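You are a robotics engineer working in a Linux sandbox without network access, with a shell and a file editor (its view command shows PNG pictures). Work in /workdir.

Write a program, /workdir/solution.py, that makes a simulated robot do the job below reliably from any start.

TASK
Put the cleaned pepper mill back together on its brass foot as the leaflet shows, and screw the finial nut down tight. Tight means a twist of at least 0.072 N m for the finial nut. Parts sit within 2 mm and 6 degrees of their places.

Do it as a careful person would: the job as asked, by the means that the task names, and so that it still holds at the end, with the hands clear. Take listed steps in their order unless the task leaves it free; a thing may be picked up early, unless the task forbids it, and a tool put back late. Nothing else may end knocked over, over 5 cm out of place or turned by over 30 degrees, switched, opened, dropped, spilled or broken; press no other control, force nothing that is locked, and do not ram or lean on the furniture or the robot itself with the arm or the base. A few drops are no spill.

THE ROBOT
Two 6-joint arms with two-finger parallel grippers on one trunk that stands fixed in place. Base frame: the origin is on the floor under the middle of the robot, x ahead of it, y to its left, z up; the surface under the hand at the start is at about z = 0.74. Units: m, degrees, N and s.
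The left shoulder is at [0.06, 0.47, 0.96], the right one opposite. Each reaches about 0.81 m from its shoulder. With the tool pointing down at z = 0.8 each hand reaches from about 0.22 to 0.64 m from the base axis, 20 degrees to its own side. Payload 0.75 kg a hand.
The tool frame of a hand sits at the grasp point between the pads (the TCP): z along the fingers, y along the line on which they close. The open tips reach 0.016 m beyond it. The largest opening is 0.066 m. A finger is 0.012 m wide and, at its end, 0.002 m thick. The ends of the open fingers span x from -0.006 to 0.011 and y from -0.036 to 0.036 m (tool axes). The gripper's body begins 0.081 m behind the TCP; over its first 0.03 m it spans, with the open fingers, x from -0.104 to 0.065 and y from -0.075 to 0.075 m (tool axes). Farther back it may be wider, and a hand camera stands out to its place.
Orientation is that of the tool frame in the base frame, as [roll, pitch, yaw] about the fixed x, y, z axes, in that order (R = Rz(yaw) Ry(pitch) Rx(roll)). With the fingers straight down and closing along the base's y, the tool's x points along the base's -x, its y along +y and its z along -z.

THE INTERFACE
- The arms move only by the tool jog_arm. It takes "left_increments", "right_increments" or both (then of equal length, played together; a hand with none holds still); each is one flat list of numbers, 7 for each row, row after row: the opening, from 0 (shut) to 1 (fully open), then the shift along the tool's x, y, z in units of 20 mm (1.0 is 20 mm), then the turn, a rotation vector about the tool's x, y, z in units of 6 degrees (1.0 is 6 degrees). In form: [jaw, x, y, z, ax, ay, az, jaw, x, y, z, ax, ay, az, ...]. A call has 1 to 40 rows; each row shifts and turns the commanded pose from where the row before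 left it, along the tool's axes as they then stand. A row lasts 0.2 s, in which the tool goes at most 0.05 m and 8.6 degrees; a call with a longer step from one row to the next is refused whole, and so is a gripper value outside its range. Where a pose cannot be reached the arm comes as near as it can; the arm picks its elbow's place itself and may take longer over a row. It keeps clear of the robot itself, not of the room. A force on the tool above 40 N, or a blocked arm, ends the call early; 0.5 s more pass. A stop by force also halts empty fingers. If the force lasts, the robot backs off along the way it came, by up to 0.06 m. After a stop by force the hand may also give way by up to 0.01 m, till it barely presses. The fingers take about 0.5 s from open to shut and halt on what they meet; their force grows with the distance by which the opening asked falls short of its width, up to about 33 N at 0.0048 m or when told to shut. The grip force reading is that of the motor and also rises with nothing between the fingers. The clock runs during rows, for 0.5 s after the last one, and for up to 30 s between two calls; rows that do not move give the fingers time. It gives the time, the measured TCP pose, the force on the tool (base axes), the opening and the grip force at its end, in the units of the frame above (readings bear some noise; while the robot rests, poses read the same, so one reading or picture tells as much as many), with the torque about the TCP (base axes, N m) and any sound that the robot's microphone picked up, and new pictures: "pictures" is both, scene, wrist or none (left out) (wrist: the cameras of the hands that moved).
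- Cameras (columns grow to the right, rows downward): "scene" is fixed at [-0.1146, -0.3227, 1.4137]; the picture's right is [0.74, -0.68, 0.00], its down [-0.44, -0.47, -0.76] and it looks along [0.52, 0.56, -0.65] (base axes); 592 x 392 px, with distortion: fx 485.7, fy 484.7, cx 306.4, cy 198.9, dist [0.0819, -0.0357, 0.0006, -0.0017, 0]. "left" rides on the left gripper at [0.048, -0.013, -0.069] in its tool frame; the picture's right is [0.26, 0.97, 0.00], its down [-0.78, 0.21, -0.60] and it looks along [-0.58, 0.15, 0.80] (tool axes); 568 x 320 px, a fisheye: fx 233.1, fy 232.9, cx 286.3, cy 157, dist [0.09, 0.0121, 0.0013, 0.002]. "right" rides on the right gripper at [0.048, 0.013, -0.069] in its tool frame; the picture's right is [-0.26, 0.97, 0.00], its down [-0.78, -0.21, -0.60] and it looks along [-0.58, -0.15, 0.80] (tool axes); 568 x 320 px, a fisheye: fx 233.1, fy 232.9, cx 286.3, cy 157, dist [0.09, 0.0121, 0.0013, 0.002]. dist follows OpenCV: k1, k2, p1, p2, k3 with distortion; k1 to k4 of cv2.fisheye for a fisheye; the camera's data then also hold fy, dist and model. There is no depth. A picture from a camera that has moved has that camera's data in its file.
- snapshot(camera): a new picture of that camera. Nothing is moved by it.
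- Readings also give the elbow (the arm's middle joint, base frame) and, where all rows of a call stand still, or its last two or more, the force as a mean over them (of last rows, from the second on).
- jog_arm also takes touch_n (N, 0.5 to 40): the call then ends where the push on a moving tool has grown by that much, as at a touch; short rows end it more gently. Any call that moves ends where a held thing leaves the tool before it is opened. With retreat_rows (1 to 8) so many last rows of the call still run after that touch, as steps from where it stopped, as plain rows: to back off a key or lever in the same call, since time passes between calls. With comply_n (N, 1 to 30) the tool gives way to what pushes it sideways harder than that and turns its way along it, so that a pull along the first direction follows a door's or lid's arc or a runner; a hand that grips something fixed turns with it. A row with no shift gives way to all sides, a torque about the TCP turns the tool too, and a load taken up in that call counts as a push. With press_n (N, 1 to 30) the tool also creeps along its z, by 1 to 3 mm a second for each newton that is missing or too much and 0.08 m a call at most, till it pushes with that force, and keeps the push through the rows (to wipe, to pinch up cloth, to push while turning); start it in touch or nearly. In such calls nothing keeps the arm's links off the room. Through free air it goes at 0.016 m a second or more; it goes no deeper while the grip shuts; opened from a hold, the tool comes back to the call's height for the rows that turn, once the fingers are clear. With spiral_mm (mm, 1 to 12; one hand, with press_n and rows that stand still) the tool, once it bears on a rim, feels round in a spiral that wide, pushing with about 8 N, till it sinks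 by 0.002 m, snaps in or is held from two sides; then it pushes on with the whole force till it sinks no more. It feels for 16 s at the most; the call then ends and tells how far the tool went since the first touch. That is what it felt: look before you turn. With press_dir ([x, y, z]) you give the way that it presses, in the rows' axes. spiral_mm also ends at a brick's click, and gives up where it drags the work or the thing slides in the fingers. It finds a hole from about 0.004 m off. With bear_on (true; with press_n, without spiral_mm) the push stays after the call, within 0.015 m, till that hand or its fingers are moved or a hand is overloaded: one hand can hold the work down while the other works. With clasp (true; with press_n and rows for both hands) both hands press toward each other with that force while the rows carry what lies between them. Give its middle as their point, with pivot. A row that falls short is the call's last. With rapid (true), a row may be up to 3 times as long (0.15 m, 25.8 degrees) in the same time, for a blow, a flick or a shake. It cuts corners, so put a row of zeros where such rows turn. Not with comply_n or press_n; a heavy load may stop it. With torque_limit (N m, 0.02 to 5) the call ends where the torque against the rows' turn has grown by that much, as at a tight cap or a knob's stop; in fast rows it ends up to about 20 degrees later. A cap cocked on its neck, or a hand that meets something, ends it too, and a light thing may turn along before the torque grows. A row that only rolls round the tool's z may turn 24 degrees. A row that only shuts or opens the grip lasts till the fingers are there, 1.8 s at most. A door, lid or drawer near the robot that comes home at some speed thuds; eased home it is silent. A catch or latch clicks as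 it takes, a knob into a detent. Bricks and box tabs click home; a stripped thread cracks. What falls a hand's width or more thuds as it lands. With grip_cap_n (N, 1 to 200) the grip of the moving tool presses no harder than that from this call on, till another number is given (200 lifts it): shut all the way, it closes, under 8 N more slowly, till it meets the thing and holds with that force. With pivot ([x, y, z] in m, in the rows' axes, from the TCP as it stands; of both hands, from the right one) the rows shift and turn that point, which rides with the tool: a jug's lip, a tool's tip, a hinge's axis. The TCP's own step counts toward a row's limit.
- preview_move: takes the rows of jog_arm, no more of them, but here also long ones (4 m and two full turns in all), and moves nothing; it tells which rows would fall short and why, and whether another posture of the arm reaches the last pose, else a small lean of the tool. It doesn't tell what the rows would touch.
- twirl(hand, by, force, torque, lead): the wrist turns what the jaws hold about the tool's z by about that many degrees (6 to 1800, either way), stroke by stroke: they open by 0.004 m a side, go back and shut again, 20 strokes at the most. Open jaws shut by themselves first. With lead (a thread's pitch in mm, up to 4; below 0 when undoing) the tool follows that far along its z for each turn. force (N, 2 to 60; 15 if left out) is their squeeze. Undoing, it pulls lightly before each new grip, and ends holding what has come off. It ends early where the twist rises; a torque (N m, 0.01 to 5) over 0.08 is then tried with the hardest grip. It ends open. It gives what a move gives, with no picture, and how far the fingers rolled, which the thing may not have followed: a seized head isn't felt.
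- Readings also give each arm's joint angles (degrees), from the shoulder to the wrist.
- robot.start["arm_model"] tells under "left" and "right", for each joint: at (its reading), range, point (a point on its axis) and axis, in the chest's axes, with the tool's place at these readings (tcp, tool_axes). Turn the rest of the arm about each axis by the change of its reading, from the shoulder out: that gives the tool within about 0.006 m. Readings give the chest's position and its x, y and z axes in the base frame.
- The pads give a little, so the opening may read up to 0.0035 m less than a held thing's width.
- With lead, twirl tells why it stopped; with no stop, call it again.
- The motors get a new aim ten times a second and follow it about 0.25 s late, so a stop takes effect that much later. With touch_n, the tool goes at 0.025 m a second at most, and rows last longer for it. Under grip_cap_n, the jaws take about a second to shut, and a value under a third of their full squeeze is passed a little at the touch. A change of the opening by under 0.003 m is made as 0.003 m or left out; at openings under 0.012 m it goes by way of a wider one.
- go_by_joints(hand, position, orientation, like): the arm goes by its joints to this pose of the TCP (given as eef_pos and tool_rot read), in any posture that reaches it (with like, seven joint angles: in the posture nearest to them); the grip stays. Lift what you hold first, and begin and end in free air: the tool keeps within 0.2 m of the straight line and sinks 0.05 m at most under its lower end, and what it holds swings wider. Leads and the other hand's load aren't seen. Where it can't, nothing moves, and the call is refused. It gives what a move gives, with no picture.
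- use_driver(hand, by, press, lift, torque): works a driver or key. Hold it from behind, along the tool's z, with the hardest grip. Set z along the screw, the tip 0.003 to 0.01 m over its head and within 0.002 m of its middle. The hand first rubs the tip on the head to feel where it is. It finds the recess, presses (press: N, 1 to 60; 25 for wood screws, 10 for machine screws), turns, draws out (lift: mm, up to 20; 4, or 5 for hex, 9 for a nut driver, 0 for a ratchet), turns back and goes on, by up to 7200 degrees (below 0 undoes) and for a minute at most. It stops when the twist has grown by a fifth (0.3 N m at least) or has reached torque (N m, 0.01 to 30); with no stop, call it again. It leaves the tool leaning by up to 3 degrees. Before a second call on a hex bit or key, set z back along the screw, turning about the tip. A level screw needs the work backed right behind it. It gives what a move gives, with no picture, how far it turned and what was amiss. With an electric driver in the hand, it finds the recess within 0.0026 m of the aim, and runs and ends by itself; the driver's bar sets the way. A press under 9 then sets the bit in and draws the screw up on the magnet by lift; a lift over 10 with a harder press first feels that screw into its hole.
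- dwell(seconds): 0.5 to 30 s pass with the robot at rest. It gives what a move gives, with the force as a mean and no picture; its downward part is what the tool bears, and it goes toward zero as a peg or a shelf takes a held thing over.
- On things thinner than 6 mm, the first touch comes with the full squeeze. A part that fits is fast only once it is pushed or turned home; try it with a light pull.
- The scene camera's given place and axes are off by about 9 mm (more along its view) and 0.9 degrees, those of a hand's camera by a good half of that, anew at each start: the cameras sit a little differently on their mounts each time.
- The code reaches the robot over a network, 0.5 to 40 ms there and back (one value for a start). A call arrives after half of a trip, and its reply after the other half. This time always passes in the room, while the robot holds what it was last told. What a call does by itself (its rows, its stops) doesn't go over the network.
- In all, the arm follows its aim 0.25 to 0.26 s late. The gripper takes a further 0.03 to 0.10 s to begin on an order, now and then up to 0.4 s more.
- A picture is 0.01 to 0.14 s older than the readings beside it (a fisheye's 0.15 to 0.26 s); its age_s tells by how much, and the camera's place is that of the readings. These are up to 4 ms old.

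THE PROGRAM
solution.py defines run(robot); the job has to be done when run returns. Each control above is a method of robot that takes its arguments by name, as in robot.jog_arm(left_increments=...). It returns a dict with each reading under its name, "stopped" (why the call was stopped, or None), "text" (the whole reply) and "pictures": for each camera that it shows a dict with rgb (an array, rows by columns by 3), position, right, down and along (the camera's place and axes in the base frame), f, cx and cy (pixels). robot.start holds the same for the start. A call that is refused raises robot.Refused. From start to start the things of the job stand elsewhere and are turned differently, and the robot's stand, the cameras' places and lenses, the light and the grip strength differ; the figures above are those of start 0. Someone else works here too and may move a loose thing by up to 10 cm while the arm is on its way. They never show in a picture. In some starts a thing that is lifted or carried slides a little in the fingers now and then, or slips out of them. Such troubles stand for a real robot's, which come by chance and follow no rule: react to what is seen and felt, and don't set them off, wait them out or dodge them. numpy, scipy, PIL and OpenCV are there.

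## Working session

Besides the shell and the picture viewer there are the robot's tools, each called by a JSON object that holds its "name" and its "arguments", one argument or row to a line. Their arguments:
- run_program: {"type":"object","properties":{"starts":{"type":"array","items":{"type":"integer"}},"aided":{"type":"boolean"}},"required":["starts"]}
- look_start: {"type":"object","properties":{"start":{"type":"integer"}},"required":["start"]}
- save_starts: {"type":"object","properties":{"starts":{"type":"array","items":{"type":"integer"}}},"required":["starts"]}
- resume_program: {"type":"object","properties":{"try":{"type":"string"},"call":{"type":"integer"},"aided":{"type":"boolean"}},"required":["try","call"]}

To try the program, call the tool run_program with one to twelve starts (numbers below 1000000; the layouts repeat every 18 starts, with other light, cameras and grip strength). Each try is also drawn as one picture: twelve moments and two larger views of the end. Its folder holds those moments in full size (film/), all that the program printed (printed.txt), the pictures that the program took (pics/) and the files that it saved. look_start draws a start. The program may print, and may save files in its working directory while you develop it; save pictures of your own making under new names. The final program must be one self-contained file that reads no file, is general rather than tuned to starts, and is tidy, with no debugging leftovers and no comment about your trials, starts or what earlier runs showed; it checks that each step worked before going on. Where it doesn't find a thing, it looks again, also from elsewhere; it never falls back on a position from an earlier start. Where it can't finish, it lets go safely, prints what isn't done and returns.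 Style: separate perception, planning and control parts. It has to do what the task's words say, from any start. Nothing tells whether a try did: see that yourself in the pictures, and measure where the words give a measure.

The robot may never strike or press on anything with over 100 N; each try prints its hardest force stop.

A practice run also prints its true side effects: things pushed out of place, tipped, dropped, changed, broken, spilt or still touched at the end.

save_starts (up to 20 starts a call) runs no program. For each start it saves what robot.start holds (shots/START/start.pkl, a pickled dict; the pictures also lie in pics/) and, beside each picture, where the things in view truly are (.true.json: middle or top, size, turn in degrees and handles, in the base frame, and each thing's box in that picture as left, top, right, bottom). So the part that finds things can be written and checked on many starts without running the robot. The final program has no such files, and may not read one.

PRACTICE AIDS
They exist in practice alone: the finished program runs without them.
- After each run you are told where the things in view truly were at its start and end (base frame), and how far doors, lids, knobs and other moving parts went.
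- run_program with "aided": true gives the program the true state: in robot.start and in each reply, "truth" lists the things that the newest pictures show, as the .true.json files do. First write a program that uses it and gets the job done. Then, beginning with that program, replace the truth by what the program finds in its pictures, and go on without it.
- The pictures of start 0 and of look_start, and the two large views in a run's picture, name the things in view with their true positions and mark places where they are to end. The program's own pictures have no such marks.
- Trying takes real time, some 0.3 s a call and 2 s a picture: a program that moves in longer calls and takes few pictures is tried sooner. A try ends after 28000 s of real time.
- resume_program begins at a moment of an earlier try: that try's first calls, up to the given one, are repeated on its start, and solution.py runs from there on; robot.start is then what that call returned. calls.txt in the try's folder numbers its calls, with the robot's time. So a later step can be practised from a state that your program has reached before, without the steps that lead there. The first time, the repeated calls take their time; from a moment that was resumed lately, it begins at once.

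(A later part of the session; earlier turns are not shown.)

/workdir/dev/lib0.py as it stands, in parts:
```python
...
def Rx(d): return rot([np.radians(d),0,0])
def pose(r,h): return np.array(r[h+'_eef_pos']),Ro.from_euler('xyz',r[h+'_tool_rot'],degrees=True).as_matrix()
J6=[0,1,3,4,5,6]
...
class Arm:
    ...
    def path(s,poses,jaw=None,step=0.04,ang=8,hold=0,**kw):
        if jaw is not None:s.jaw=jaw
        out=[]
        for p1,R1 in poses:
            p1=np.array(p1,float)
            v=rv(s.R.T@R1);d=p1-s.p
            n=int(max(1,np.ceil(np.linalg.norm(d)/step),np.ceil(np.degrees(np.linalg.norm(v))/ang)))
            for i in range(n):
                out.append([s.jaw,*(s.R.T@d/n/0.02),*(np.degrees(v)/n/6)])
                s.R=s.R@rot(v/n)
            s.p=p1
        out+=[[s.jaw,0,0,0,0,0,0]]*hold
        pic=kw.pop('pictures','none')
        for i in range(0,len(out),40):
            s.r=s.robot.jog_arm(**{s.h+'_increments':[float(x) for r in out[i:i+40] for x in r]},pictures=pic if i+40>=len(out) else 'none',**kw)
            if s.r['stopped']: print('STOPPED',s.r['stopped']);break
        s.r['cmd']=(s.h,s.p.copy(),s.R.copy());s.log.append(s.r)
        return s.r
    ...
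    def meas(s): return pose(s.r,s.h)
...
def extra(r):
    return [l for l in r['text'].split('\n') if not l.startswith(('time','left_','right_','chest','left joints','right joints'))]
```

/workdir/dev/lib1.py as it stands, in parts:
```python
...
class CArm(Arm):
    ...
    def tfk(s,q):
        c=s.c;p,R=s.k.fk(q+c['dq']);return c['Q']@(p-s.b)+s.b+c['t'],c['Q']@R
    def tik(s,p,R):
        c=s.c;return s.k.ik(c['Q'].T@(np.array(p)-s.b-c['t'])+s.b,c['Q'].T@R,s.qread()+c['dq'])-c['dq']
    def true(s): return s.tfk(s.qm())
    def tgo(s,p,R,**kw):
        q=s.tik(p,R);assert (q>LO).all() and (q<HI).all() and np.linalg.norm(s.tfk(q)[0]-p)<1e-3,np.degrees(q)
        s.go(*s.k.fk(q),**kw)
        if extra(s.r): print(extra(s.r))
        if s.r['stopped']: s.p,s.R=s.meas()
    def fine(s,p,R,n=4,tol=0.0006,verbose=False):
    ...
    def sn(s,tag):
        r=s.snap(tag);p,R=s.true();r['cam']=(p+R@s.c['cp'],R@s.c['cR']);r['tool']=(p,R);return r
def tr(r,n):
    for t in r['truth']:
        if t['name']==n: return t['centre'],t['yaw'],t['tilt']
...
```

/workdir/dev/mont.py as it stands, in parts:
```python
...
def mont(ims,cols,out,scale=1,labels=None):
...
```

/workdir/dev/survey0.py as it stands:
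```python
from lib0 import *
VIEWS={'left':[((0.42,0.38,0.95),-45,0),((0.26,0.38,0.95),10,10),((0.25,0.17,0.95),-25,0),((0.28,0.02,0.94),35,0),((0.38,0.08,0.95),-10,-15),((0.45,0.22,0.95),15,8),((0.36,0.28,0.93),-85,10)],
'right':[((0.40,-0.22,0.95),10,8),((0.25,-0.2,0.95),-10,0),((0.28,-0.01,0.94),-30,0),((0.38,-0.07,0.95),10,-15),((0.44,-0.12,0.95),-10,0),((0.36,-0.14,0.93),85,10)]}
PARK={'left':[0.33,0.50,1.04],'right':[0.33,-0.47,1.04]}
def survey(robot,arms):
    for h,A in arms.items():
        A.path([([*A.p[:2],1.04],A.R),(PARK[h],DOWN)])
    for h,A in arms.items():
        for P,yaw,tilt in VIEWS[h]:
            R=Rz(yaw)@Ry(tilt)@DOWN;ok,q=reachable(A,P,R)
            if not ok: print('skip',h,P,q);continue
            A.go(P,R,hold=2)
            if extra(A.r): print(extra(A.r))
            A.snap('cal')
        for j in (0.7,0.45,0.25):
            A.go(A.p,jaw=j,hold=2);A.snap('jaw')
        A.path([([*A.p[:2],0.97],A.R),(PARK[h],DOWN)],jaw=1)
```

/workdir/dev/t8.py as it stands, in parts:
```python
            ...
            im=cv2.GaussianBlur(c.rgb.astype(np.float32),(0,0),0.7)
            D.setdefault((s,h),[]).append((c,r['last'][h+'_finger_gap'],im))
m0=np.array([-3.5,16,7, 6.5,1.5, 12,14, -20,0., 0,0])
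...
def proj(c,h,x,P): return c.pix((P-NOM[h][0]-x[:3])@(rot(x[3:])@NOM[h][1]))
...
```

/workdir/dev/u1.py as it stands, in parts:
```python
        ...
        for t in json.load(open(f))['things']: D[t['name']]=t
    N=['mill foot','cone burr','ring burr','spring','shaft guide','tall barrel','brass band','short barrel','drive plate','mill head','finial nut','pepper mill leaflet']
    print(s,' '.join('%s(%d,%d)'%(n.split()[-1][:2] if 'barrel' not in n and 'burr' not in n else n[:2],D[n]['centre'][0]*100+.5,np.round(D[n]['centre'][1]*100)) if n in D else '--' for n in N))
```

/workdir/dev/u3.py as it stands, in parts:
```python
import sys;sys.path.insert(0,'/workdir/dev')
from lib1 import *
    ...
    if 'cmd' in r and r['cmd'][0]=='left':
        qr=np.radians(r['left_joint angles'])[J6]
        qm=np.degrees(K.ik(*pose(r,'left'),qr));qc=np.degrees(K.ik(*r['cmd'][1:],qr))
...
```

```bash
cd /workdir; cat > dev/ex.py <<'E'
"""helpers for aided physical experiments (offline calibration of start 13)"""
from lib1 import *
import json,glob
NAMES=['mill foot','cone burr','ring burr','spring','shaft guide','tall barrel','brass band','short barrel','drive plate','mill head','finial nut']
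SIZE=dict(zip(NAMES,[(64,134),(23,17),(32,14),(14,16),(37,8),(58,48),(54,12),(56,29),(39,12),(57,32),(22,20)]))
# height of the finger ends over the part's bottom, grip force
GRIP={'mill foot':(98,20),'cone burr':(5,12),'ring burr':(4,12),'spring':(5,6),'shaft guide':(2,12),'tall barrel':(33,15),'brass band':(3,12),'short barrel':(13,15),'drive plate':(4.5,12),'mill head':(4,15),'finial nut':(9,12)}
def box(x,y,z,n=0.01):
    g=[np.linspace(a/1e3,b/1e3,int((b-a)/1e3/n)+2) for a,b in (x,y,z)]
    P=np.stack(np.meshgrid(*g,indexing='ij'),-1);m=np.ones(P.shape[:3],bool);m[1:-1,1:-1,1:-1]=False
    return P[m]
BODY=np.vstack([box((-24,24),(-80,80),(-105,-76)),box((-118,-60),(-24,24),(-142,-92)),box((-60,28),(-28,28),(-200,-100)),box((24,65),(-28,28),(-100,-55))])
def fingers(gap):
    P=[]
    for z in np.linspace(16,-75,16):
        t=min(1,(16-z)/60)
        for s in (-1,1): P.append(box((-2-26*t,10+18*t),sorted((s*gap*500,s*(gap*500+3+27*t))),(z,z+0.01)))
    return np.vstack(P)
def clearance(p,R,gap,W,skip):
    P=np.vstack([BODY,fingers(gap)])@R.T+p;d=[np.max([P[:,0]-0.168,P[:,2]-0.825],0).min()]
    for n,t in W.items():
        c=np.array(t['centre'])
        if n=='pepper mill leaflet':
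            Q=(P-c)@Rz(t['yaw']+90);d.append(np.max([-(Q[:,0]+0.096-(P[:,2]-0.74)*0.40)*0.93,np.abs(Q[:,1])-0.21,P[:,2]-1.005],0).min())
        elif n in SIZE and n not in skip:
            r=np.hypot(*(P[:,:2]-c[:2]).T)
            for rr,h in ([(32,16),(5,134)] if n=='mill foot' else [(SIZE[n][0]/2,SIZE[n][1])]): d.append(np.max([r-rr/1e3,P[:,2]-0.74-h/1e3],0).min())
    return min(d)
class X(CArm):
    def can(s,p,R,m=3):
        v=np.array(p[:2])-s.b[:2];a=np.arctan2(v[1],v[0])
        for sg in (1,-1):
            q0=np.radians([0,30,70,0,80,0.]);q0[0]=a*s.k.ax[0,2];x=s.k.fk(q0)[1].T@R;q0[5]=np.arctan2(x[1,0],x[0,0])*np.sign(s.k.ax[5]@s.k.R0[:,2])
            c=s.c;q=s.k.ik(c['Q'].T@(np.array(p)-s.b-c['t'])+s.b,c['Q'].T@R,q0)-c['dq']
            return np.linalg.norm(s.tfk(q)[0]-p)<1e-4 and (q>LO+np.radians(m)).all() and (q<HI-np.radians(m)).all() and q[2]>np.radians(20)
    def bearing(s,p): v=np.array(p[:2])-s.b[:2];return np.degrees(np.arctan2(v[1],v[0]))
    def tcmd(s): return s.tfk(s.qc())
    def via(s,p,R,z=0.96,**kw):
        a,B=s.tcmd();p=np.array(p,float)
        if a[2]<z-0.005:
            up=np.array([*a[:2],z])
            while not s.can(up,B,1): up[:2]+=(s.b[:2]-up[:2])*0.02
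            s.tgo(up,B)
        t=np.array([*p[:2],max(z,p[2])])
        while not s.can(t,R,1): t[:2]+=(s.b[:2]-t[:2])*0.02
        s.jgo(t,R);s.tgo(p,R,**kw)
    def jgo(s,p,R,q=None,**kw):
        q0=s.qc()
        if q is None:
            v=np.array(p[:2])-s.b[:2];g=np.radians([0,30,70,0,80,0.]);g[0]=np.arctan2(v[1],v[0])*s.k.ax[0,2];x=s.k.fk(g)[1].T@R;g[5]=np.arctan2(x[1,0],x[0,0])*np.sign(s.k.ax[5]@s.k.R0[:,2])
            c=s.c;q=s.k.ik(c['Q'].T@(np.array(p)-s.b-c['t'])+s.b,c['Q'].T@R,g)-c['dq']
        assert (q>LO).all() and (q<HI).all(),np.degrees(q)
        n=int(np.degrees(np.abs(q-q0).max())/6)+1
        s.path([s.k.fk(q0+(q-q0)*(i+1)/n) for i in range(n)],**kw)
        if extra(s.r): print(extra(s.r))
        if s.r['stopped']: raise RuntimeError(s.r['stopped'])
    def park(s): s.via(PARK[s.h],DOWN)
    def plan(s,W,n,tilts=(0,10,20,30),yaws=None):
        c=np.array(W[n]['centre']);best=None;b=s.bearing(c);gap=min(0.066,SIZE[n][0]/1e3+0.016) if n!='mill foot' else 0.03
        for tilt in tilts:
            for yaw in (np.arange(-165,166,15)+b if yaws is None else yaws):
              for sg in ((1,-1) if tilt else (1,)):
                R=Rz(yaw)@Ry(-tilt*sg)@DOWN;p=np.array([*c[:2],0.74+GRIP[n][0]/1e3+0.005*np.sin(np.radians(tilt))])-R@[0.004,0,0.016]
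                if not(s.can(p,R) and s.can(p+[0,0,0.04],R)): continue
                d=min(clearance(p+[0,0,z],R,gap,W,[n]) for z in (0,0.02,0.04,0.06))
                sc=min(d,0.012)-tilt*2e-4-abs((yaw-b+180)%360-180)*1e-5
                if best is None or sc>best[0]: best=(sc,p,R,gap,d,yaw,tilt*sg)
        return best
    def pick(s,W,n,**kw):
        sc,p,R,gap,d,yaw,tilt=s.plan(W,n,**kw);print('pick',n,s.h,'clear %.3f yaw %.0f tilt %d'%(d,yaw,tilt))
        s.jaw=gap/0.066;s.via(p+[0,0,0.06],R);s.tgo(p+[0,0,0.02],R,hold=2,step=0.01);s.fine(p+[0,0,0.02],R,n=2,tol=0.001);s.sn('pre '+n)
        s.down(p,R);s.sn('at '+n)
        s.go(s.p,jaw=0,hold=6,grip_cap_n=GRIP[n][1]);r=s.sn('grip '+n);a,B=s.true()
        print('   gap',s.r[s.h+'_finger_gap'],s.r[s.h+'_grip_force'],'off',(a-p)*1e3,tr(r,n))
        s.held=(B.T@(np.array([*W[n]['centre'][:2],0.74])-a),B.T);s.at=(p,R)
        s.tgo(p+[0,0,0.04],R,step=0.01,hold=2);r=s.sn('lift '+n);print('   lifted',tr(r,n),s.r[s.h+'_finger_gap'])
    def down(s,p,R,step=0.005,**kw):
        """monotone move with the joints' lag fed forward"""
        d=np.radians([0.35,0.62,0.55,0.1,0.15,0.25]);sag=np.radians([0.03,-0.5,0.05,0,-0.15,0.1])
        a,B=s.true();n=int(np.ceil(np.linalg.norm(p-a)/step));q0=s.qm();qs=[]
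        for i in range(n):
            q=s.tik(a+(p-a)*(i+1)/n,R);dq=q-q0
            qs.append(q+sag+d*np.clip(dq/np.radians(0.06),-1,1));q0=q
        s.path([s.k.fk(q) for q in qs],hold=2,**kw)
        if s.r['stopped']: s.p,s.R=s.meas()
        return (s.true()[0]-p)*1e3
    def put(s,n,p,R):
        s.via(p+[0,0,0.03],R);s.tgo(p+[0,0,0.015],R,hold=1);e=s.down(p+[0,0,0.0005],R)
        s.go(s.p,jaw=min(1,(s.r[s.h+'_finger_gap']+0.016)/0.066),hold=4);s.tgo(p+[0,0,0.06],R,step=0.015,hold=2);r=s.sn('put '+n);print('   put',e,tr(r,n))
def world(start):
    D={}
    for f in glob.glob(f'/workdir/shots/{start}/**/*.true.json',recursive=True):
        for t in json.load(open(f))['things']: D[t['name']]=t
    return D
def upd(W,r):
    for t in r['truth']: W[t['name']]=t
E
cat > solution.py <<'E'
import sys;sys.path.insert(0,'/workdir/dev')
from ex import *
def run(robot):
    log=[robot.start];cal=pickle.load(open('/workdir/v/cal13.pkl','rb'));W=world(13)
    L,R=[X(robot,h,log,cal) for h in ('left','right')]
    try:
        for A in (L,R): A.path([([*A.p[:2],1.04],A.R),(PARK[A.h],DOWN)])
        RL=np.array([[0,0,-1.],[1,0,0],[0,-1,0]]).T
        RR=np.array([[0,0,-1.],[-1,0,0],[0,1,0]]).T
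        FACE={'left':RL,'right':RR}
        for n in NAMES[1:]:
            upd(W,robot.snapshot(camera='scene'))
            A,O=(R,L) if W[n]['centre'][1]<0 else (L,R)
            A.pick(W,n);p,Rg=A.at
            sg=1 if A is L else -1
            G=np.array([0.30,0,1.0]);d=0.062 if SIZE[n][0]<33 else 0.085
            A.via([0.30,0.15*sg,1.0],Rz(-90*sg)@DOWN,z=1.0)
            Rh=FACE[A.h]@A.held[1]@DOWN if 0 else FACE[A.h]
            A.jgo(G+[0,0.05*sg,0]-Rh@[0.004,0,0.016],Rh);A.tgo(G-Rh@[0.004,0,0.016],Rh,hold=2)
            Ro_=FACE[O.h];po=G-Ro_@(O.c['cp']+np.array([-0.14,0,1])*(d+0.04))
            O.jgo([0.30,-0.25*sg,1.03],Rz(90*sg)@DOWN);O.jgo(po+[0,-0.06*sg,0],Ro_);O.tgo(po,Ro_,hold=2)
            r=O.sn('under '+n);r['other']=A.true();r['held']=A.held
            po2=G-Ro_@(O.c['cp']+np.array([-0.14,0,1])*d)
            if SIZE[n][0]<40: O.tgo(po2,Ro_,hold=2,step=0.01);r=O.sn('under '+n);r['other']=A.true();r['held']=A.held
            O.tgo(po,Ro_)
            R2=FACE[A.h]@Ry(-50);A.tgo(G-R2@[0.004,0,0.016],R2,hold=2);r=O.sn('side '+n);r['other']=A.true();r['held']=A.held
            O.tgo(po+[0,-0.06*sg,0],Ro_);O.jgo([0.30,-0.25*sg,1.03],Rz(90*sg)@DOWN);O.jgo(PARK[O.h],DOWN)
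            A.jgo([0.30,0.15*sg,1.0],Rz(-90*sg)@DOWN)
            A.put(n,p,Rg);A.jaw=1;A.park()
    finally:
        pickle.dump(log,open('log.pkl','wb'))
E
cat > dev/dry.py <<'E'
import sys;sys.path.insert(0,'/workdir');sys.path.insert(0,'/workdir/dev')
from ex import *
import solution,os
st=pickle.load(open('/workdir/shots/13/start.pkl','rb'))
class Fake:
    def __init__(s):
        s.start=st;s.P={h:pose(st,h) for h in ('left','right')};s.K={h:Kin(st,h) for h in s.P};s.q={h:np.radians(st[h+'_joint angles'])[J6] for h in s.P};s.n=0;s.rows=0;s.pics=0
    def rep(s):
        r=dict(stopped=None,text='',time=0,truth=list(world(13).values()),pictures={})
        for h in s.P:
            q=np.zeros(7);q[J6]=np.degrees(s.q[h]);r.update({h+'_eef_pos':s.P[h][0],h+'_tool_rot':Ro.from_matrix(s.P[h][1]).as_euler('xyz',degrees=True),h+'_joint angles':q,h+'_finger_gap':0.02,h+'_grip_force':0})
        return r
    def jog_arm(s,**k):
        s.n+=1
        for h in s.P:
            for r in np.reshape(k.get(h+'_increments',[]),(-1,7)):
                p,R=s.P[h];s.P[h]=(p+R@r[1:4]*0.02,R@rot(np.radians(r[4:]*6)));s.q[h]=q=s.K[h].ik(*s.P[h],s.q[h]);s.rows+=1
                if (q<LO).any() or (q>HI).any() or np.linalg.norm(s.K[h].fk(q)[0]-s.P[h][0])>1e-3: print('LIMIT',h,np.degrees(q))
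        return s.rep()
    def snapshot(s,camera): s.pics+=1;return s.rep()
os.chdir('/tmp');f=Fake();solution.run(f);print(f.n,f.rows,f.pics)
E
time python3 dev/dry.py 2>&1 | grep -v '^   '
```

```text
pick cone burr left clear 0.012 yaw -52 tilt 0
['']
['']
['']
['']
['']
['']
['']
['']
['']
['']
['']
['']
['']
['']
['']
['']
['']
['']
['']
['']
['']
['']
['']
['']
['']
['']
pick ring burr right clear 0.026 yaw 173 tilt 0
['']
['']
['']
['']
['']
['']
['']
['']
['']
['']
['']
['']
['']
['']
['']
['']
['']
['']
['']
['']
['']
['']
['']
['']
['']
['']
pick spring left clear 0.023 yaw -14 tilt 0
['']
['']
['']
['']
['']
['']
['']
['']
['']
['']
['']
['']
['']
['']
['']
['']
['']
['']
['']
['']
['']
['']
['']
['']
['']
['']
pick shaft guide left clear 0.021 yaw -54 tilt 0
['']
['']
['']
['']
['']
['']
['']
['']
['']
['']
['']
['']
['']
['']
['']
['']
['']
['']
['']
['']
['']
['']
['']
['']
['']
['']
pick tall barrel left clear 0.040 yaw -47 tilt 0
['']
['']
['']
['']
['']
['']
['']
['']
['']
['']
['']
['']
['']
['']
['']
['']
['']
['']
['']
['']
['']
['']
['']
['']
['']
pick brass band left clear 0.014 yaw -41 tilt 0
['']
['']
['']
['']
['']
['']
['']
['']
['']
['']
['']
['']
['']
['']
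['']
['']
['']
['']
['']
['']
['']
['']
['']
['']
['']
pick short barrel right clear 0.026 yaw 58 tilt 0
['']
['']
['']
['']
['']
['']
['']
['']
['']
['']
['']
['']
['']
['']
['']
['']
['']
['']
['']
['']
['']
['']
['']
['']
['']
pick drive plate right clear 0.016 yaw 93 tilt 0
['']
['']
['']
['']
['']
['']
['']
['']
['']
['']
['']
['']
['']
['']
['']
['']
['']
['']
['']
['']
['']
['']
['']
['']
['']
['']
pick mill head left clear 0.073 yaw -13 tilt 0
['']
['']
['']
['']
['']
['']
['']
['']
['']
['']
['']
['']
['']
['']
['']
['']
['']
['']
['']
['']
['']
['']
['']
['']
['']
pick finial nut left clear 0.017 yaw -24 tilt 0
['']
['']
['']
['']
['']
['']
['']
['']
['']
['']
['']
['']
['']
['']
['']
['']
['']
['']
['']
['']
['']
['']
['']
['']
['']
['']
298 2651 86
real	0m16.379s
user	0m16.410s
sys	0m0.062s
```

```bash
cd /workdir; sed -i 's/Ry(-50)/Ry(60)/' solution.py; sed -i "s/text=''/text='time'/" dev/dry.py; python3 - <<'E'
s=open('/workdir/solution.py').read()
s=s.replace("""    finally:""","""        n='mill foot';upd(W,robot.snapshot(camera='scene'))
        L.pick(W,n,yaws=[W[n]['yaw']]);p,Rg=L.at
        S=np.array([0.335,-0.02,0]);R2=Rz(-40)@Rg;p2=np.array([*S[:2],p[2]])-R2@[0.004,0,0]
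        L.tgo(p+[0,0,0.05],Rg);L.tgo(p2+[0,0,0.05],R2,step=0.02);L.tgo(p2+[0,0,0.02],R2,hold=2);print(L.down(p2-[0,0,0.008],R2))
        L.go(L.p,jaw=0.5,hold=4);L.tgo(p2+[0,0,0.07],R2,hold=2);r=L.sn('foot');print(tr(r,n));upd(W,r);L.jaw=1;L.park()
        T=np.array([*W[n]['centre'][:2],0.868])
        for yaw,tilt in ((60,60),(85,45),(45,20)):
            Rt=Rz(yaw)@Ry(-tilt)@DOWN;pt=T-Rt@np.array([0.025,0.005,-0.02])
            R.via(pt-Rt[:,2]*0.06+[0,0,0.02],Rt,z=0.97);R.tgo(pt,Rt,hold=2,step=0.01);R.sn('tipside');R.tgo(pt-Rt[:,2]*0.06+[0,0,0.02],Rt)
        R.park()
    finally:""")
open('/workdir/solution.py','w').write(s)
E
python3 dev/dry.py 2>&1 | grep -v '^   ' | tail -8
```

```text
[-1.369  1.374 -4.273]
([0.444, 0.077, 0.807], -33.0, 0)
Traceback (most recent call last):
  File "/workdir/dev/dry.py", line 21, in <module>
  File "/workdir/solution.py", line 38, in run
  File "/workdir/dev/ex.py", line 46, in via
  File "/workdir/dev/lib1.py", line 12, in tgo
AssertionError: [56.848 57.476 24.002 -5.452 75.501 11.47 ]
```

```bash
cd /workdir; sed -i "s/T=np.array(\[\*W\[n\]\['centre'\]\[:2\],0.868\])/T=np.array([*S[:2],0.868])/" solution.py; python3 dev/dry.py 2>&1 | grep -v '^   ' | tail -4
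```

```text
pick mill foot left clear 0.044 yaw -33 tilt 0
[-1.369  1.374 -4.273]
([0.444, 0.077, 0.807], -33.0, 0)
330 2597 95
```

{"name": "run_program", "arguments": {
  "starts": [13],
  "aided": true
}}

```text
start 13: the program ran to its end; ended at 757 s after 447 calls; force stops 0; side effects: none; picture: runs/007_start13/film.png
truly, at the start (base frame, m): mill foot middle [0.444, 0.077, 0.807], turned -33.0 degrees; cone burr middle [0.463, 0.162, 0.749], turned 61.0 degrees; ring burr middle [0.232, -0.036, 0.747], turned -77.0 degrees; spring middle [0.453, 0.373, 0.748], turned -167.0 degrees; shaft guide middle [0.305, 0.139, 0.744], turned 67.0 degrees; tall barrel middle [0.28, 0.233, 0.764], turned -15.0 degrees; brass band middle [0.382, 0.188, 0.746], turned 30.0 degrees; short barrel middle [0.455, -0.096, 0.754], turned 108.0 degrees; drive plate middle [0.519, -0.174, 0.746], turned -111.0 degrees; mill head middle [0.349, 0.406, 0.756], turned -34.0 degrees; finial nut middle [0.371, 0.046, 0.75], turned -2.0 degrees; pepper mill leaflet middle [0.62, 0.087, 0.873], turned -90.0 degrees; blue napkin middle [0.35, -0.461, 0.759], its own corners [[0.266, -0.464, 0.75], [0.344, -0.569, 0.742], [0.392, -0.362, 0.76], [0.319, -0.343, 0.743]], 21% lying open
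truly, at the end (base frame, m): mill foot middle [0.338, -0.016, 0.807], turned -73.0 degrees; cone burr middle [0.462, 0.163, 0.749], turned 61.0 degrees; ring burr middle [0.231, -0.035, 0.747], turned -77.0 degrees; spring middle [0.452, 0.37, 0.748], turned -173.0 degrees; shaft guide middle [0.305, 0.141, 0.744], turned 81.0 degrees; tall barrel middle [0.281, 0.232, 0.764], turned -14.0 degrees; brass band middle [0.381, 0.188, 0.746], turned 31.0 degrees; short barrel middle [0.452, -0.093, 0.754], turned 108.0 degrees; drive plate middle [0.516, -0.176, 0.746], turned -111.0 degrees; mill head middle [0.349, 0.406, 0.756], turned -32.0 degrees; finial nut middle [0.374, 0.048, 0.75], turned -3.0 degrees; blue napkin middle [0.35, -0.461, 0.759], its own corners [[0.266, -0.464, 0.75], [0.344, -0.569, 0.742], [0.392, -0.362, 0.76], [0.319, -0.343, 0.743]], 21% lying open; folded orange t-shirt middle [0.312, 0.765, 0.771], turned -89.0 degrees; folded orange t-shirt middle [0.315, 0.769, 0.75], turned -91.0 degrees
ted ([0.457, 0.165, 0.776], 61.0, 2) 0.0215
   put [ 1.547 -0.393  0.765] ([0.462, 0.163, 0.749], 61.0, 0)
pick ring burr right clear 0.026 yaw 173 tilt 0
   gap 0.0313 9.7 off [ 2.046 -0.178  0.805] ([0.232, -0.035, 0.747], -77.0, 0)
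   lifted ([0.229, -0.041, 0.775], -77.0, 2) 0.0313
   put [1.334 0.207 2.808] ([0.231, -0.035, 0.747], -77.0, 0)
pick spring left clear 0.023 yaw -14 tilt 0
   gap 0.0131 6.5 off [-0.255 -4.16   0.051] ([0.452, 0.369, 0.748], -173.0, 0)
   lifted ([0.447, 0.37, 0.779], -173.0, 1) 0.0131
   put [-0.662 -2.475  0.474] ([0.452, 0.37, 0.748], -173.0, 0)
pick shaft guide left clear 0.021 yaw -54 tilt 0
   gap 0.0352 9.5 off [ 2.971 -3.408  3.367] ([0.306, 0.138, 0.744], 81.0, 0)
   lifted ([0.301, 0.143, 0.775], 81.0, 1) 0.0352
   put [ 2.411 -0.589  2.916] ([0.305, 0.141, 0.744], 81.0, 0)
pick tall barrel left clear 0.040 yaw -47 tilt 0
   gap 0.0505 16.0 off [-0.281 -0.276  0.907] ([0.279, 0.232, 0.764], -15.0, 0)
   lifted ([0.276, 0.236, 0.799], -15.0, 1) 0.0505
   put [1.346 0.195 2.081] ([0.281, 0.232, 0.764], -14.0, 0)
pick brass band left clear 0.014 yaw -41 tilt 0
   gap 0.0529 9.6 off [0.487 0.124 1.724] ([0.382, 0.188, 0.746], 31.0, 0)
   lifted ([0.377, 0.193, 0.776], 31.0, 1) 0.0529
   put [-0.039  0.524  2.035] ([0.381, 0.188, 0.746], 31.0, 0)
pick short barrel right clear 0.026 yaw 58 tilt 0
   gap 0.0545 13.1 off [-2.258 -0.833  0.101] ([0.453, -0.096, 0.755], 108.0, 0)
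   lifted ([0.449, -0.1, 0.779], 108.0, 1) 0.0542
   put [-2.318  1.197  2.06 ] ([0.452, -0.093, 0.754], 108.0, 0)
pick drive plate right clear 0.016 yaw 93 tilt 0
   gap 0.0169 9.4 off [0.572 2.37  3.091] ([0.519, -0.174, 0.746], -111.0, 0)
   lifted ([0.513, -0.178, 0.77], -111.0, 2) 0.0169
   put [-1.817  0.839  2.907] ([0.516, -0.176, 0.746], -111.0, 0)
pick mill head left clear 0.072 yaw -13 tilt 0
   gap 0.0557 13.3 off [ 0.316 -0.816  2.477] ([0.349, 0.405, 0.756], -33.0, 0)
   lifted ([0.343, 0.406, 0.791], -33.0, 1) 0.0557
   put [0.174 0.437 2.412] ([0.349, 0.406, 0.756], -32.0, 0)
pick finial nut left clear 0.017 yaw -24 tilt 0
   gap 0.0206 9.9 off [-0.146  0.621  1.729] ([0.371, 0.046, 0.75], -2.0, 0)
   lifted ([0.367, 0.052, 0.776], -2.0, 2) 0.0206
   put [2.661 2.316 1.671] ([0.374, 0.048, 0.75], -3.0, 0)
pick mill foot left clear 0.044 yaw -33 tilt 0
   gap 0.0058 20.2 off [ 0.504  1.009 -0.828] ([0.444, 0.077, 0.807], -33.0, 0)
   lifted ([0.44, 0.082, 0.83], -33.0, 2) 0.0058
[4.157 2.927 7.246]
([0.338, -0.016, 0.807], -73.0, 0)
```

```bash
cd /workdir; cat > dev/u4.py <<'E'
import sys;sys.path.insert(0,'/workdir/dev')
from ex import *
import cv2,mont
log=pickle.load(open('runs/007_start13/log.pkl','rb'))
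def virt(c,target,up,half,n=380):
    z=target-c.p;D=np.linalg.norm(z);z/=D;x=np.cross(z,up);x/=np.linalg.norm(x);y=np.cross(z,x)
    u=np.linspace(-half,half,n);U,V=np.meshgrid(u,u);m=c.proj(target+U[...,None]*x+V[...,None]*y).astype(np.float32)
    im=cv2.remap((255*(c.rgb[...,::-1]/255.)**0.7).astype(np.uint8),m[...,0],m[...,1],cv2.INTER_CUBIC)
    for a in np.arange(-40,41,1 if half<0.02 else 5):
        k=int(round((a/1e3+half)/2/half*(n-1)));cv2.line(im,(k,n-1),(k,n-(12 if a%5==0 else 5)),(0,0,255));cv2.line(im,(0,k),(12 if a%5==0 else 5,k),(0,0,255))
    return im
if __name__=='__main__':
  ims=[];lab=[]
  for r in log:
    t=r.get('tag') or ''
    if t.startswith(('under','side')):
        n=t.split(' ',1)[1];c=Cam(list(r['pictures'].values())[0]);c.p,c.R=r['cam'];p,R=r['other'];b=p+R@r['held'][0];ax=R@r['held'][1][:,2]
        if t.startswith('under') and SIZE[n][0]<40 and lab and lab[-1]==t: ims.pop();lab.pop()
        ims.append(virt(c,b+ax*(SIZE[n][1]/2e3 if t[0]=='s' else 0),np.array([0,0,1.]),SIZE[n][0]/2e3+0.007));lab.append(t)
  mont.mont(ims,4,'v/a.png',1,lab)
E
python3 dev/u4.py
```

```text
(no output)
```

View /workdir/v/a.png

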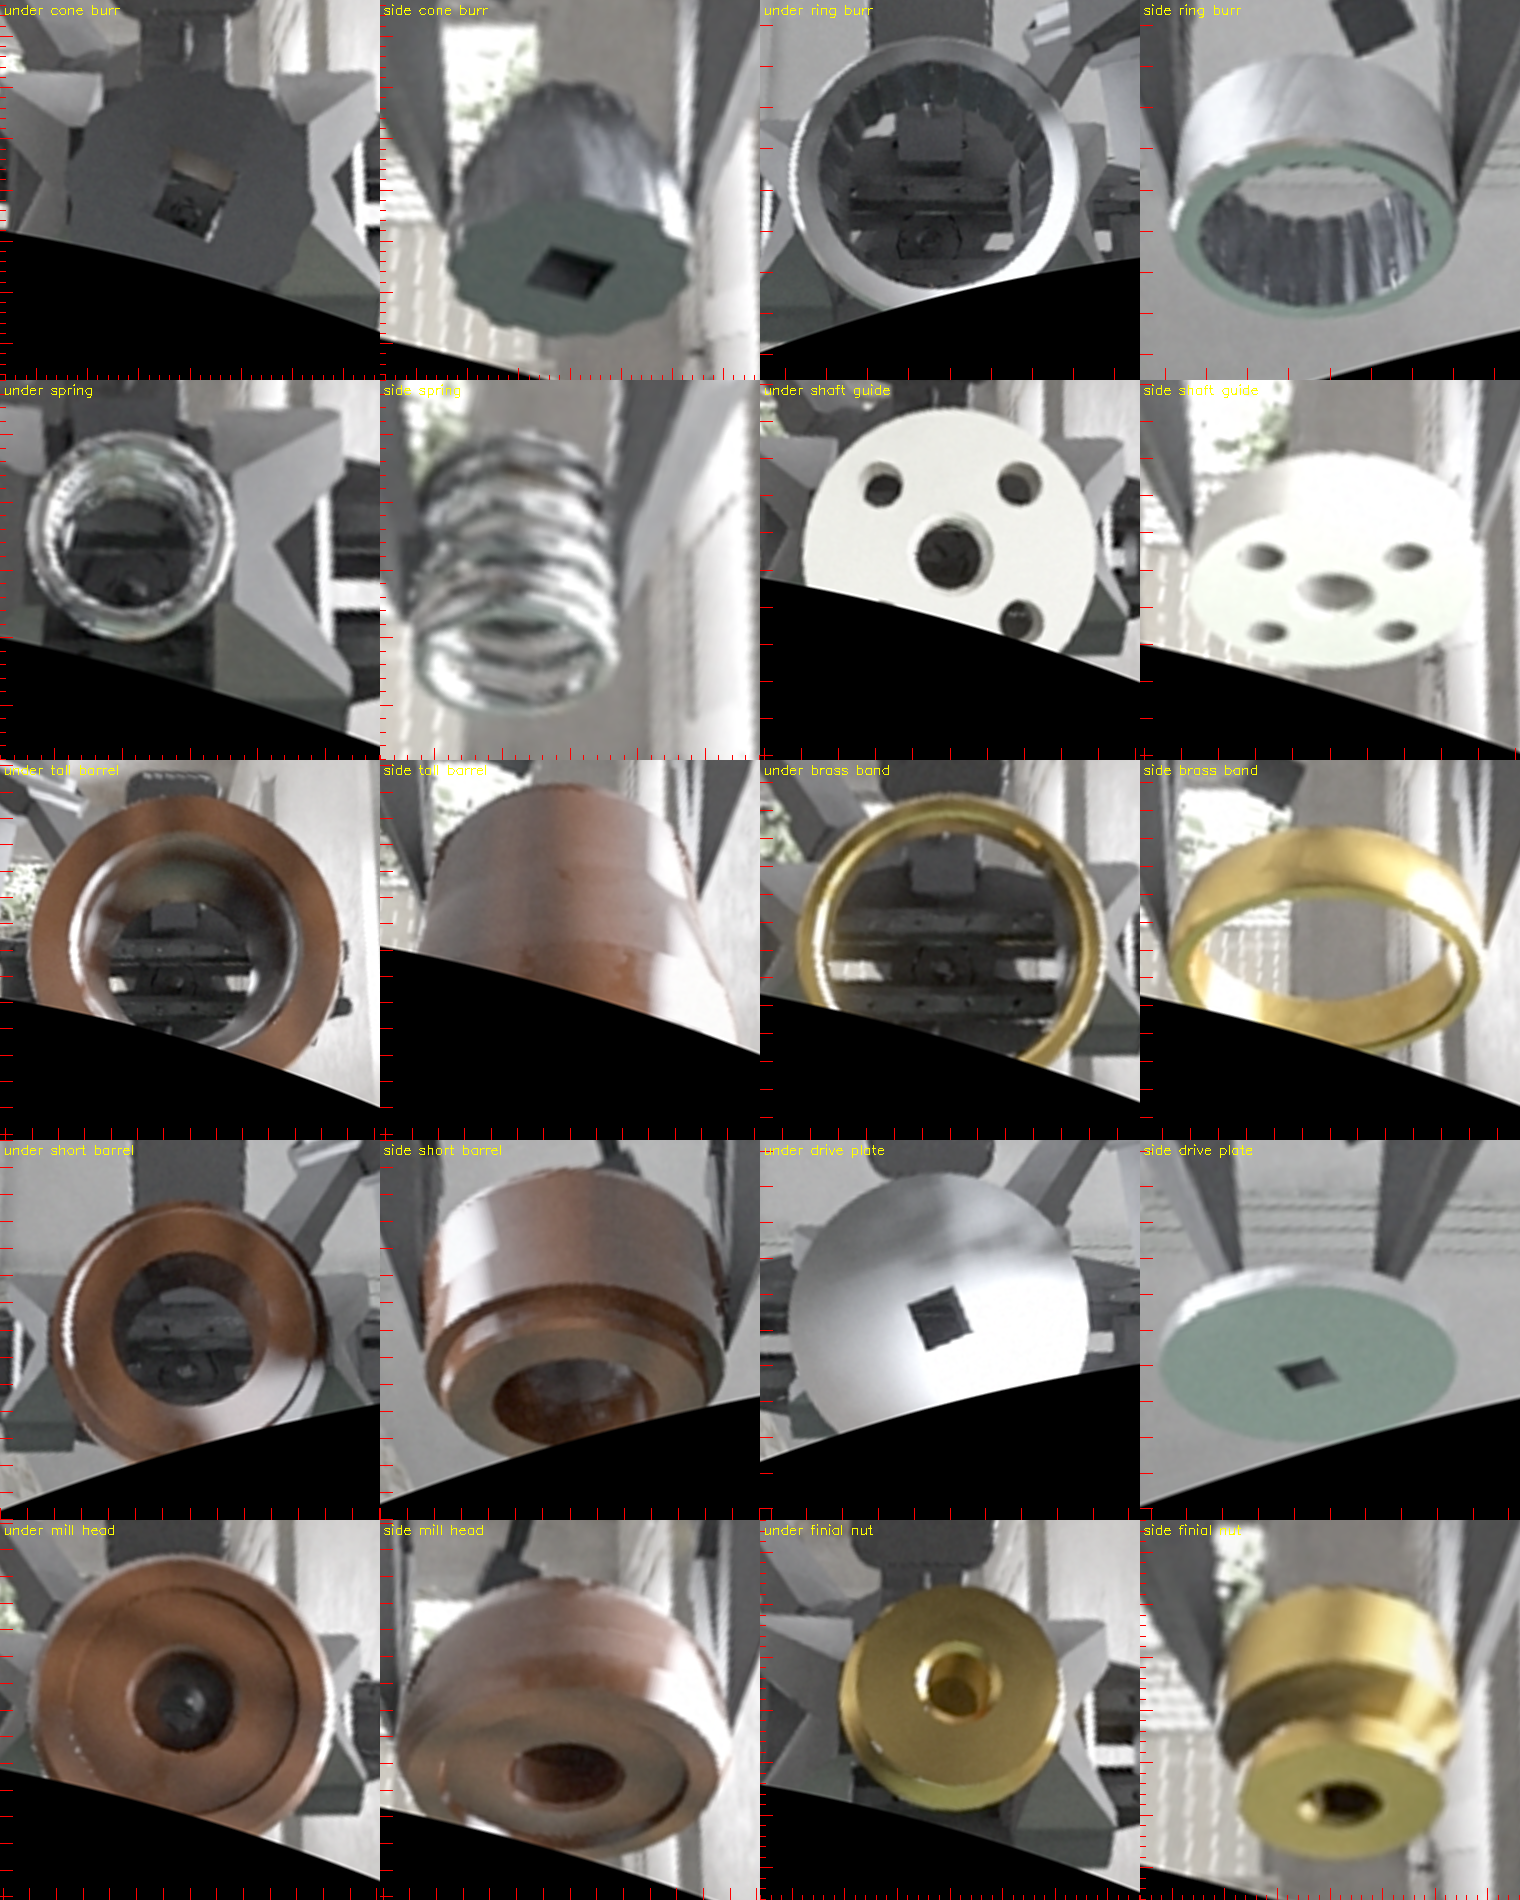

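```bash
cd /workdir; cat > dev/u5.py <<'E'
from u4 import *
ims=[];lab=[]
for r in log:
    t=r.get('tag') or ''
    if t=='tipside':
        c=Cam(list(r['pictures'].values())[0]);c.p,c.R=r['cam'];T=np.array([0.338,-0.016,0.866]);print(np.linalg.norm(T-c.p),(T-c.p))
        ims.append(virt(c,T,np.array([0,0,1.]),0.018,500));lab.append(t)
mont.mont(ims,3,'v/a.png',1,lab)
ims=[];lab=[]
for r in log:
    t=r.get('tag') or ''
    if t.startswith(('pre','grip','lift')) and 'foot' not in t:
        ims.append(list(r['pictures'].values())[0]['rgb'][:260,130:440,::-1]);lab.append(t)
mont.mont(ims,6,'v/b.png',1,lab)
E
python3 dev/u5.py
```

```text
0.06672439406971935 [ 0.042  0.051 -0.005]
0.06778783065381214 [ 0.02   0.061 -0.022]
0.06955996149437033 [ 0.046  0.026 -0.045]
```

View /workdir/v/a.png

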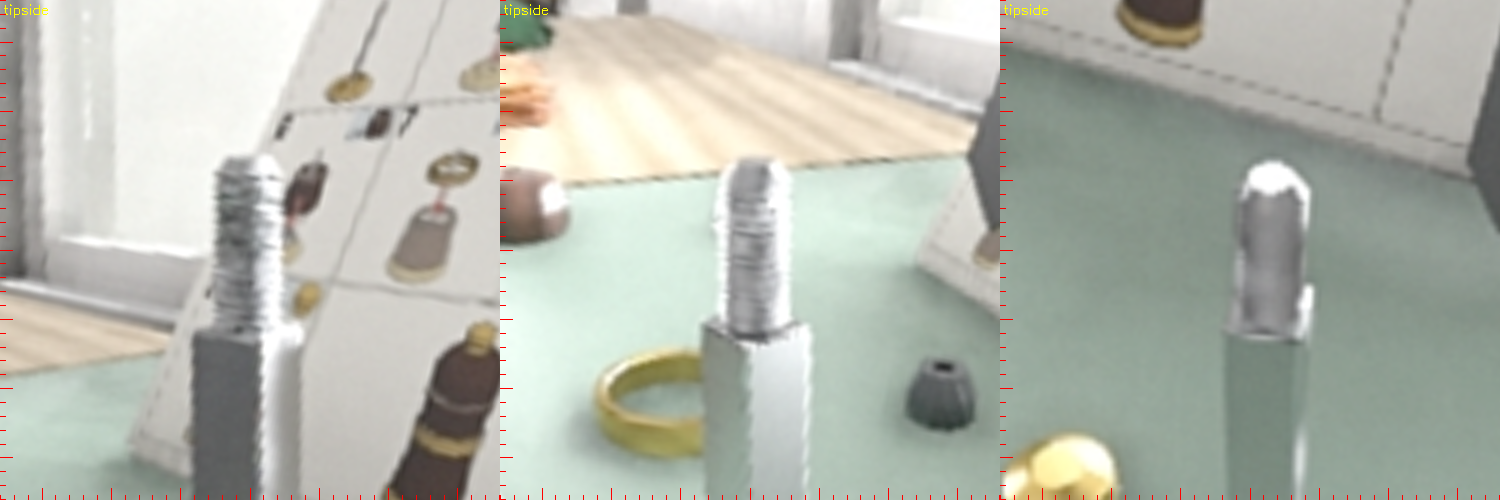

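View /workdir/v/b.png

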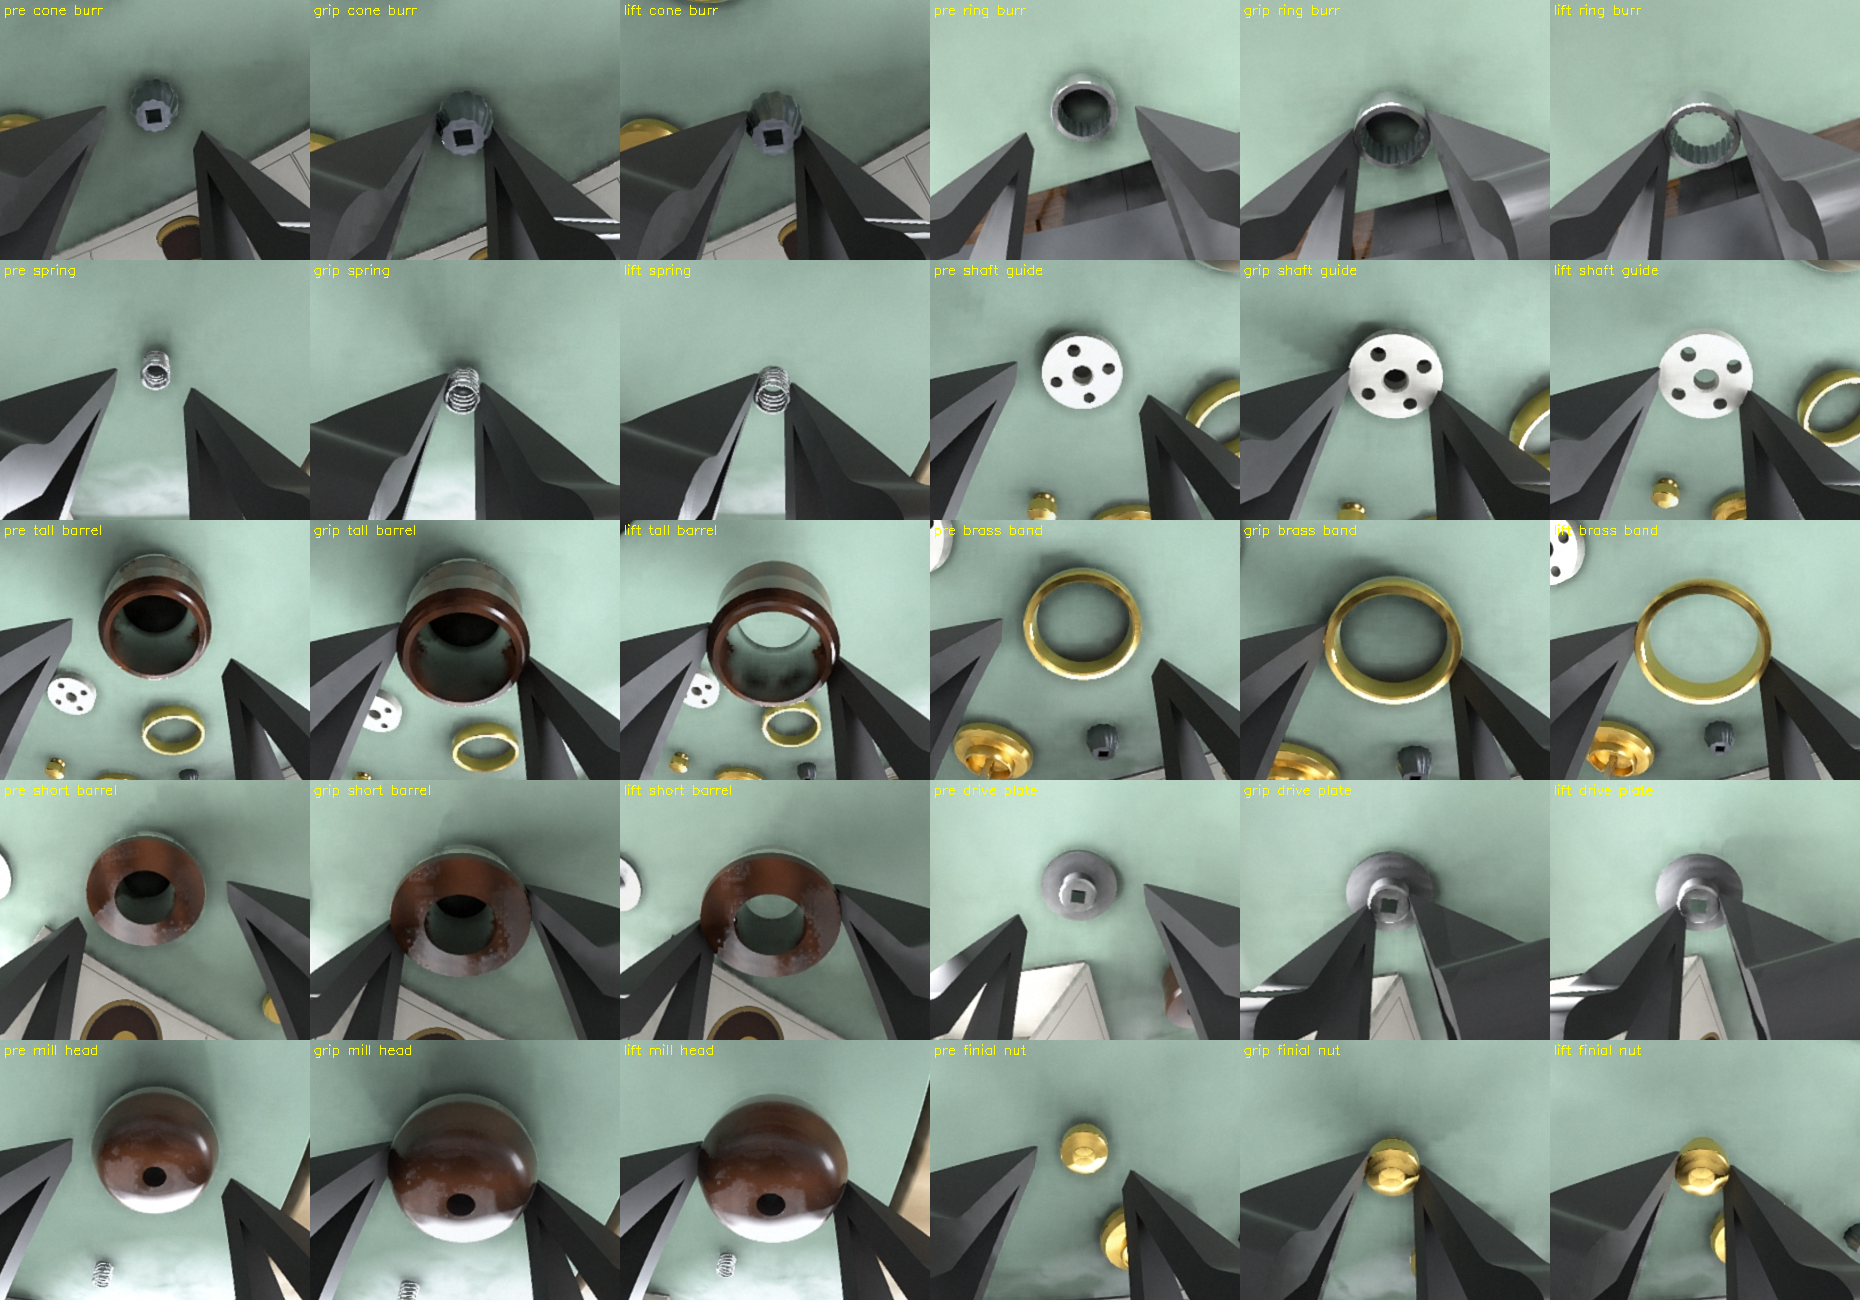

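```bash
cd /workdir; head -c 900 runs/007_start13/calls.txt; cat > dev/u6.py <<'E'
import sys;sys.path.insert(0,'/workdir/dev')
from lib1 import *
import matplotlib;matplotlib.use('Agg');import matplotlib.pyplot as plt
log=pickle.load(open('runs/007_start13/log.pkl','rb'))
fig,ax=plt.subplots(2,6,figsize=(20,9))
for k,h in enumerate(('left','right')):
  K=Kin(log[0],h);pq=pc=None;D=[];show=0
  for r in log[1:]:
    if r.get('tag')=='lift cone burr' or r.get('tag')=='lift ring burr':show=0
    if r.get('tag')=='put ring burr':show=1
    if r.get('tag')=='lift spring':show=0
    if 'cmd' in r and r['cmd'][0]==h:
        qr=np.radians(r[h+'_joint angles'])[J6]
        qm=np.degrees(K.ik(*pose(r,h),qr));qc=np.degrees(K.ik(*r['cmd'][1:],qr))
        if pq is not None:
            D.append((qc-pc,qm-pq,qc-qm,qm))
            if show and h=='left': print('%5.1f'%r['time'],'dc',(qc-pc).round(2),'dq',(qm-pq).round(2),'lag',(qc-qm).round(2),'rd',(np.degrees(qr)-qm).round(2))
        pq,pc=qm,qc
  D=np.array(D)
  for j in range(6):
    ax[k,j].scatter(np.arcsinh(D[:,1,j]*5),D[:,2,j],c=D[:,3,1],s=12);ax[k,j].grid();ax[k,j].set_ylim(-2,2)
plt.tight_layout();plt.savefig('v/a.png',dpi=80)
E
python3 dev/u6.py
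```

```text
1 2.5 s jog_arm
2 5.3 s jog_arm
3 5.3 s snapshot
4 10.4 s jog_arm
5 11.7 s jog_arm
6 13.6 s jog_arm
7 14.8 s jog_arm
8 15.9 s jog_arm
9 15.9 s snapshot
10 17.8 s jog_arm
11 17.8 s snapshot
12 21.0 s jog_arm
13 21.0 s snapshot
14 22.9 s jog_arm
15 22.9 s snapshot
16 24.5 s jog_arm
17 26.4 s jog_arm
18 27.1 s jog_arm
19 31.9 s jog_arm
20 33.2 s jog_arm
21 36.9 s jog_arm
22 41.4 s jog_arm
23 42.7 s jog_arm
24 42.8 s snapshot
25 44.7 s jog_arm
26 44.7 s snapshot
27 45.6 s jog_arm
28 48.1 s jog_arm
29 48.2 s snapshot
30 49.1 s jog_arm
31 53.6 s jog_arm
32 57.4 s jog_arm
33 58.7 s jog_arm
34 60.2 s jog_arm
35 61.7 s jog_arm
36 62.7 s jog_arm
37 64.4 s jog_arm
38 66.3 s jog_arm
39 68.2 s jog_arm
40 68.2 s snapshot
41 69.6 s jog_arm
42 73.3 s jog_arm
43 74.0 s jog_arm
44 74.0 s snapshot
45 83.3 s jog_arm
46 84.6 s jog_arm
47 86.4 s jog_arm
48 87.5 s jog_arm
49 88.6 s jog_arm
50 88.6 s snapshot
5Traceback (most recent call last):
  File "/workdir/dev/u6.py", line 3, in <module>
    import matplotlib;matplotlib.use('Agg');import matplotlib.pyplot as plt
    ^^^^^^^^^^^^^^^^^
ModuleNotFoundError: No module named 'matplotlib'
```

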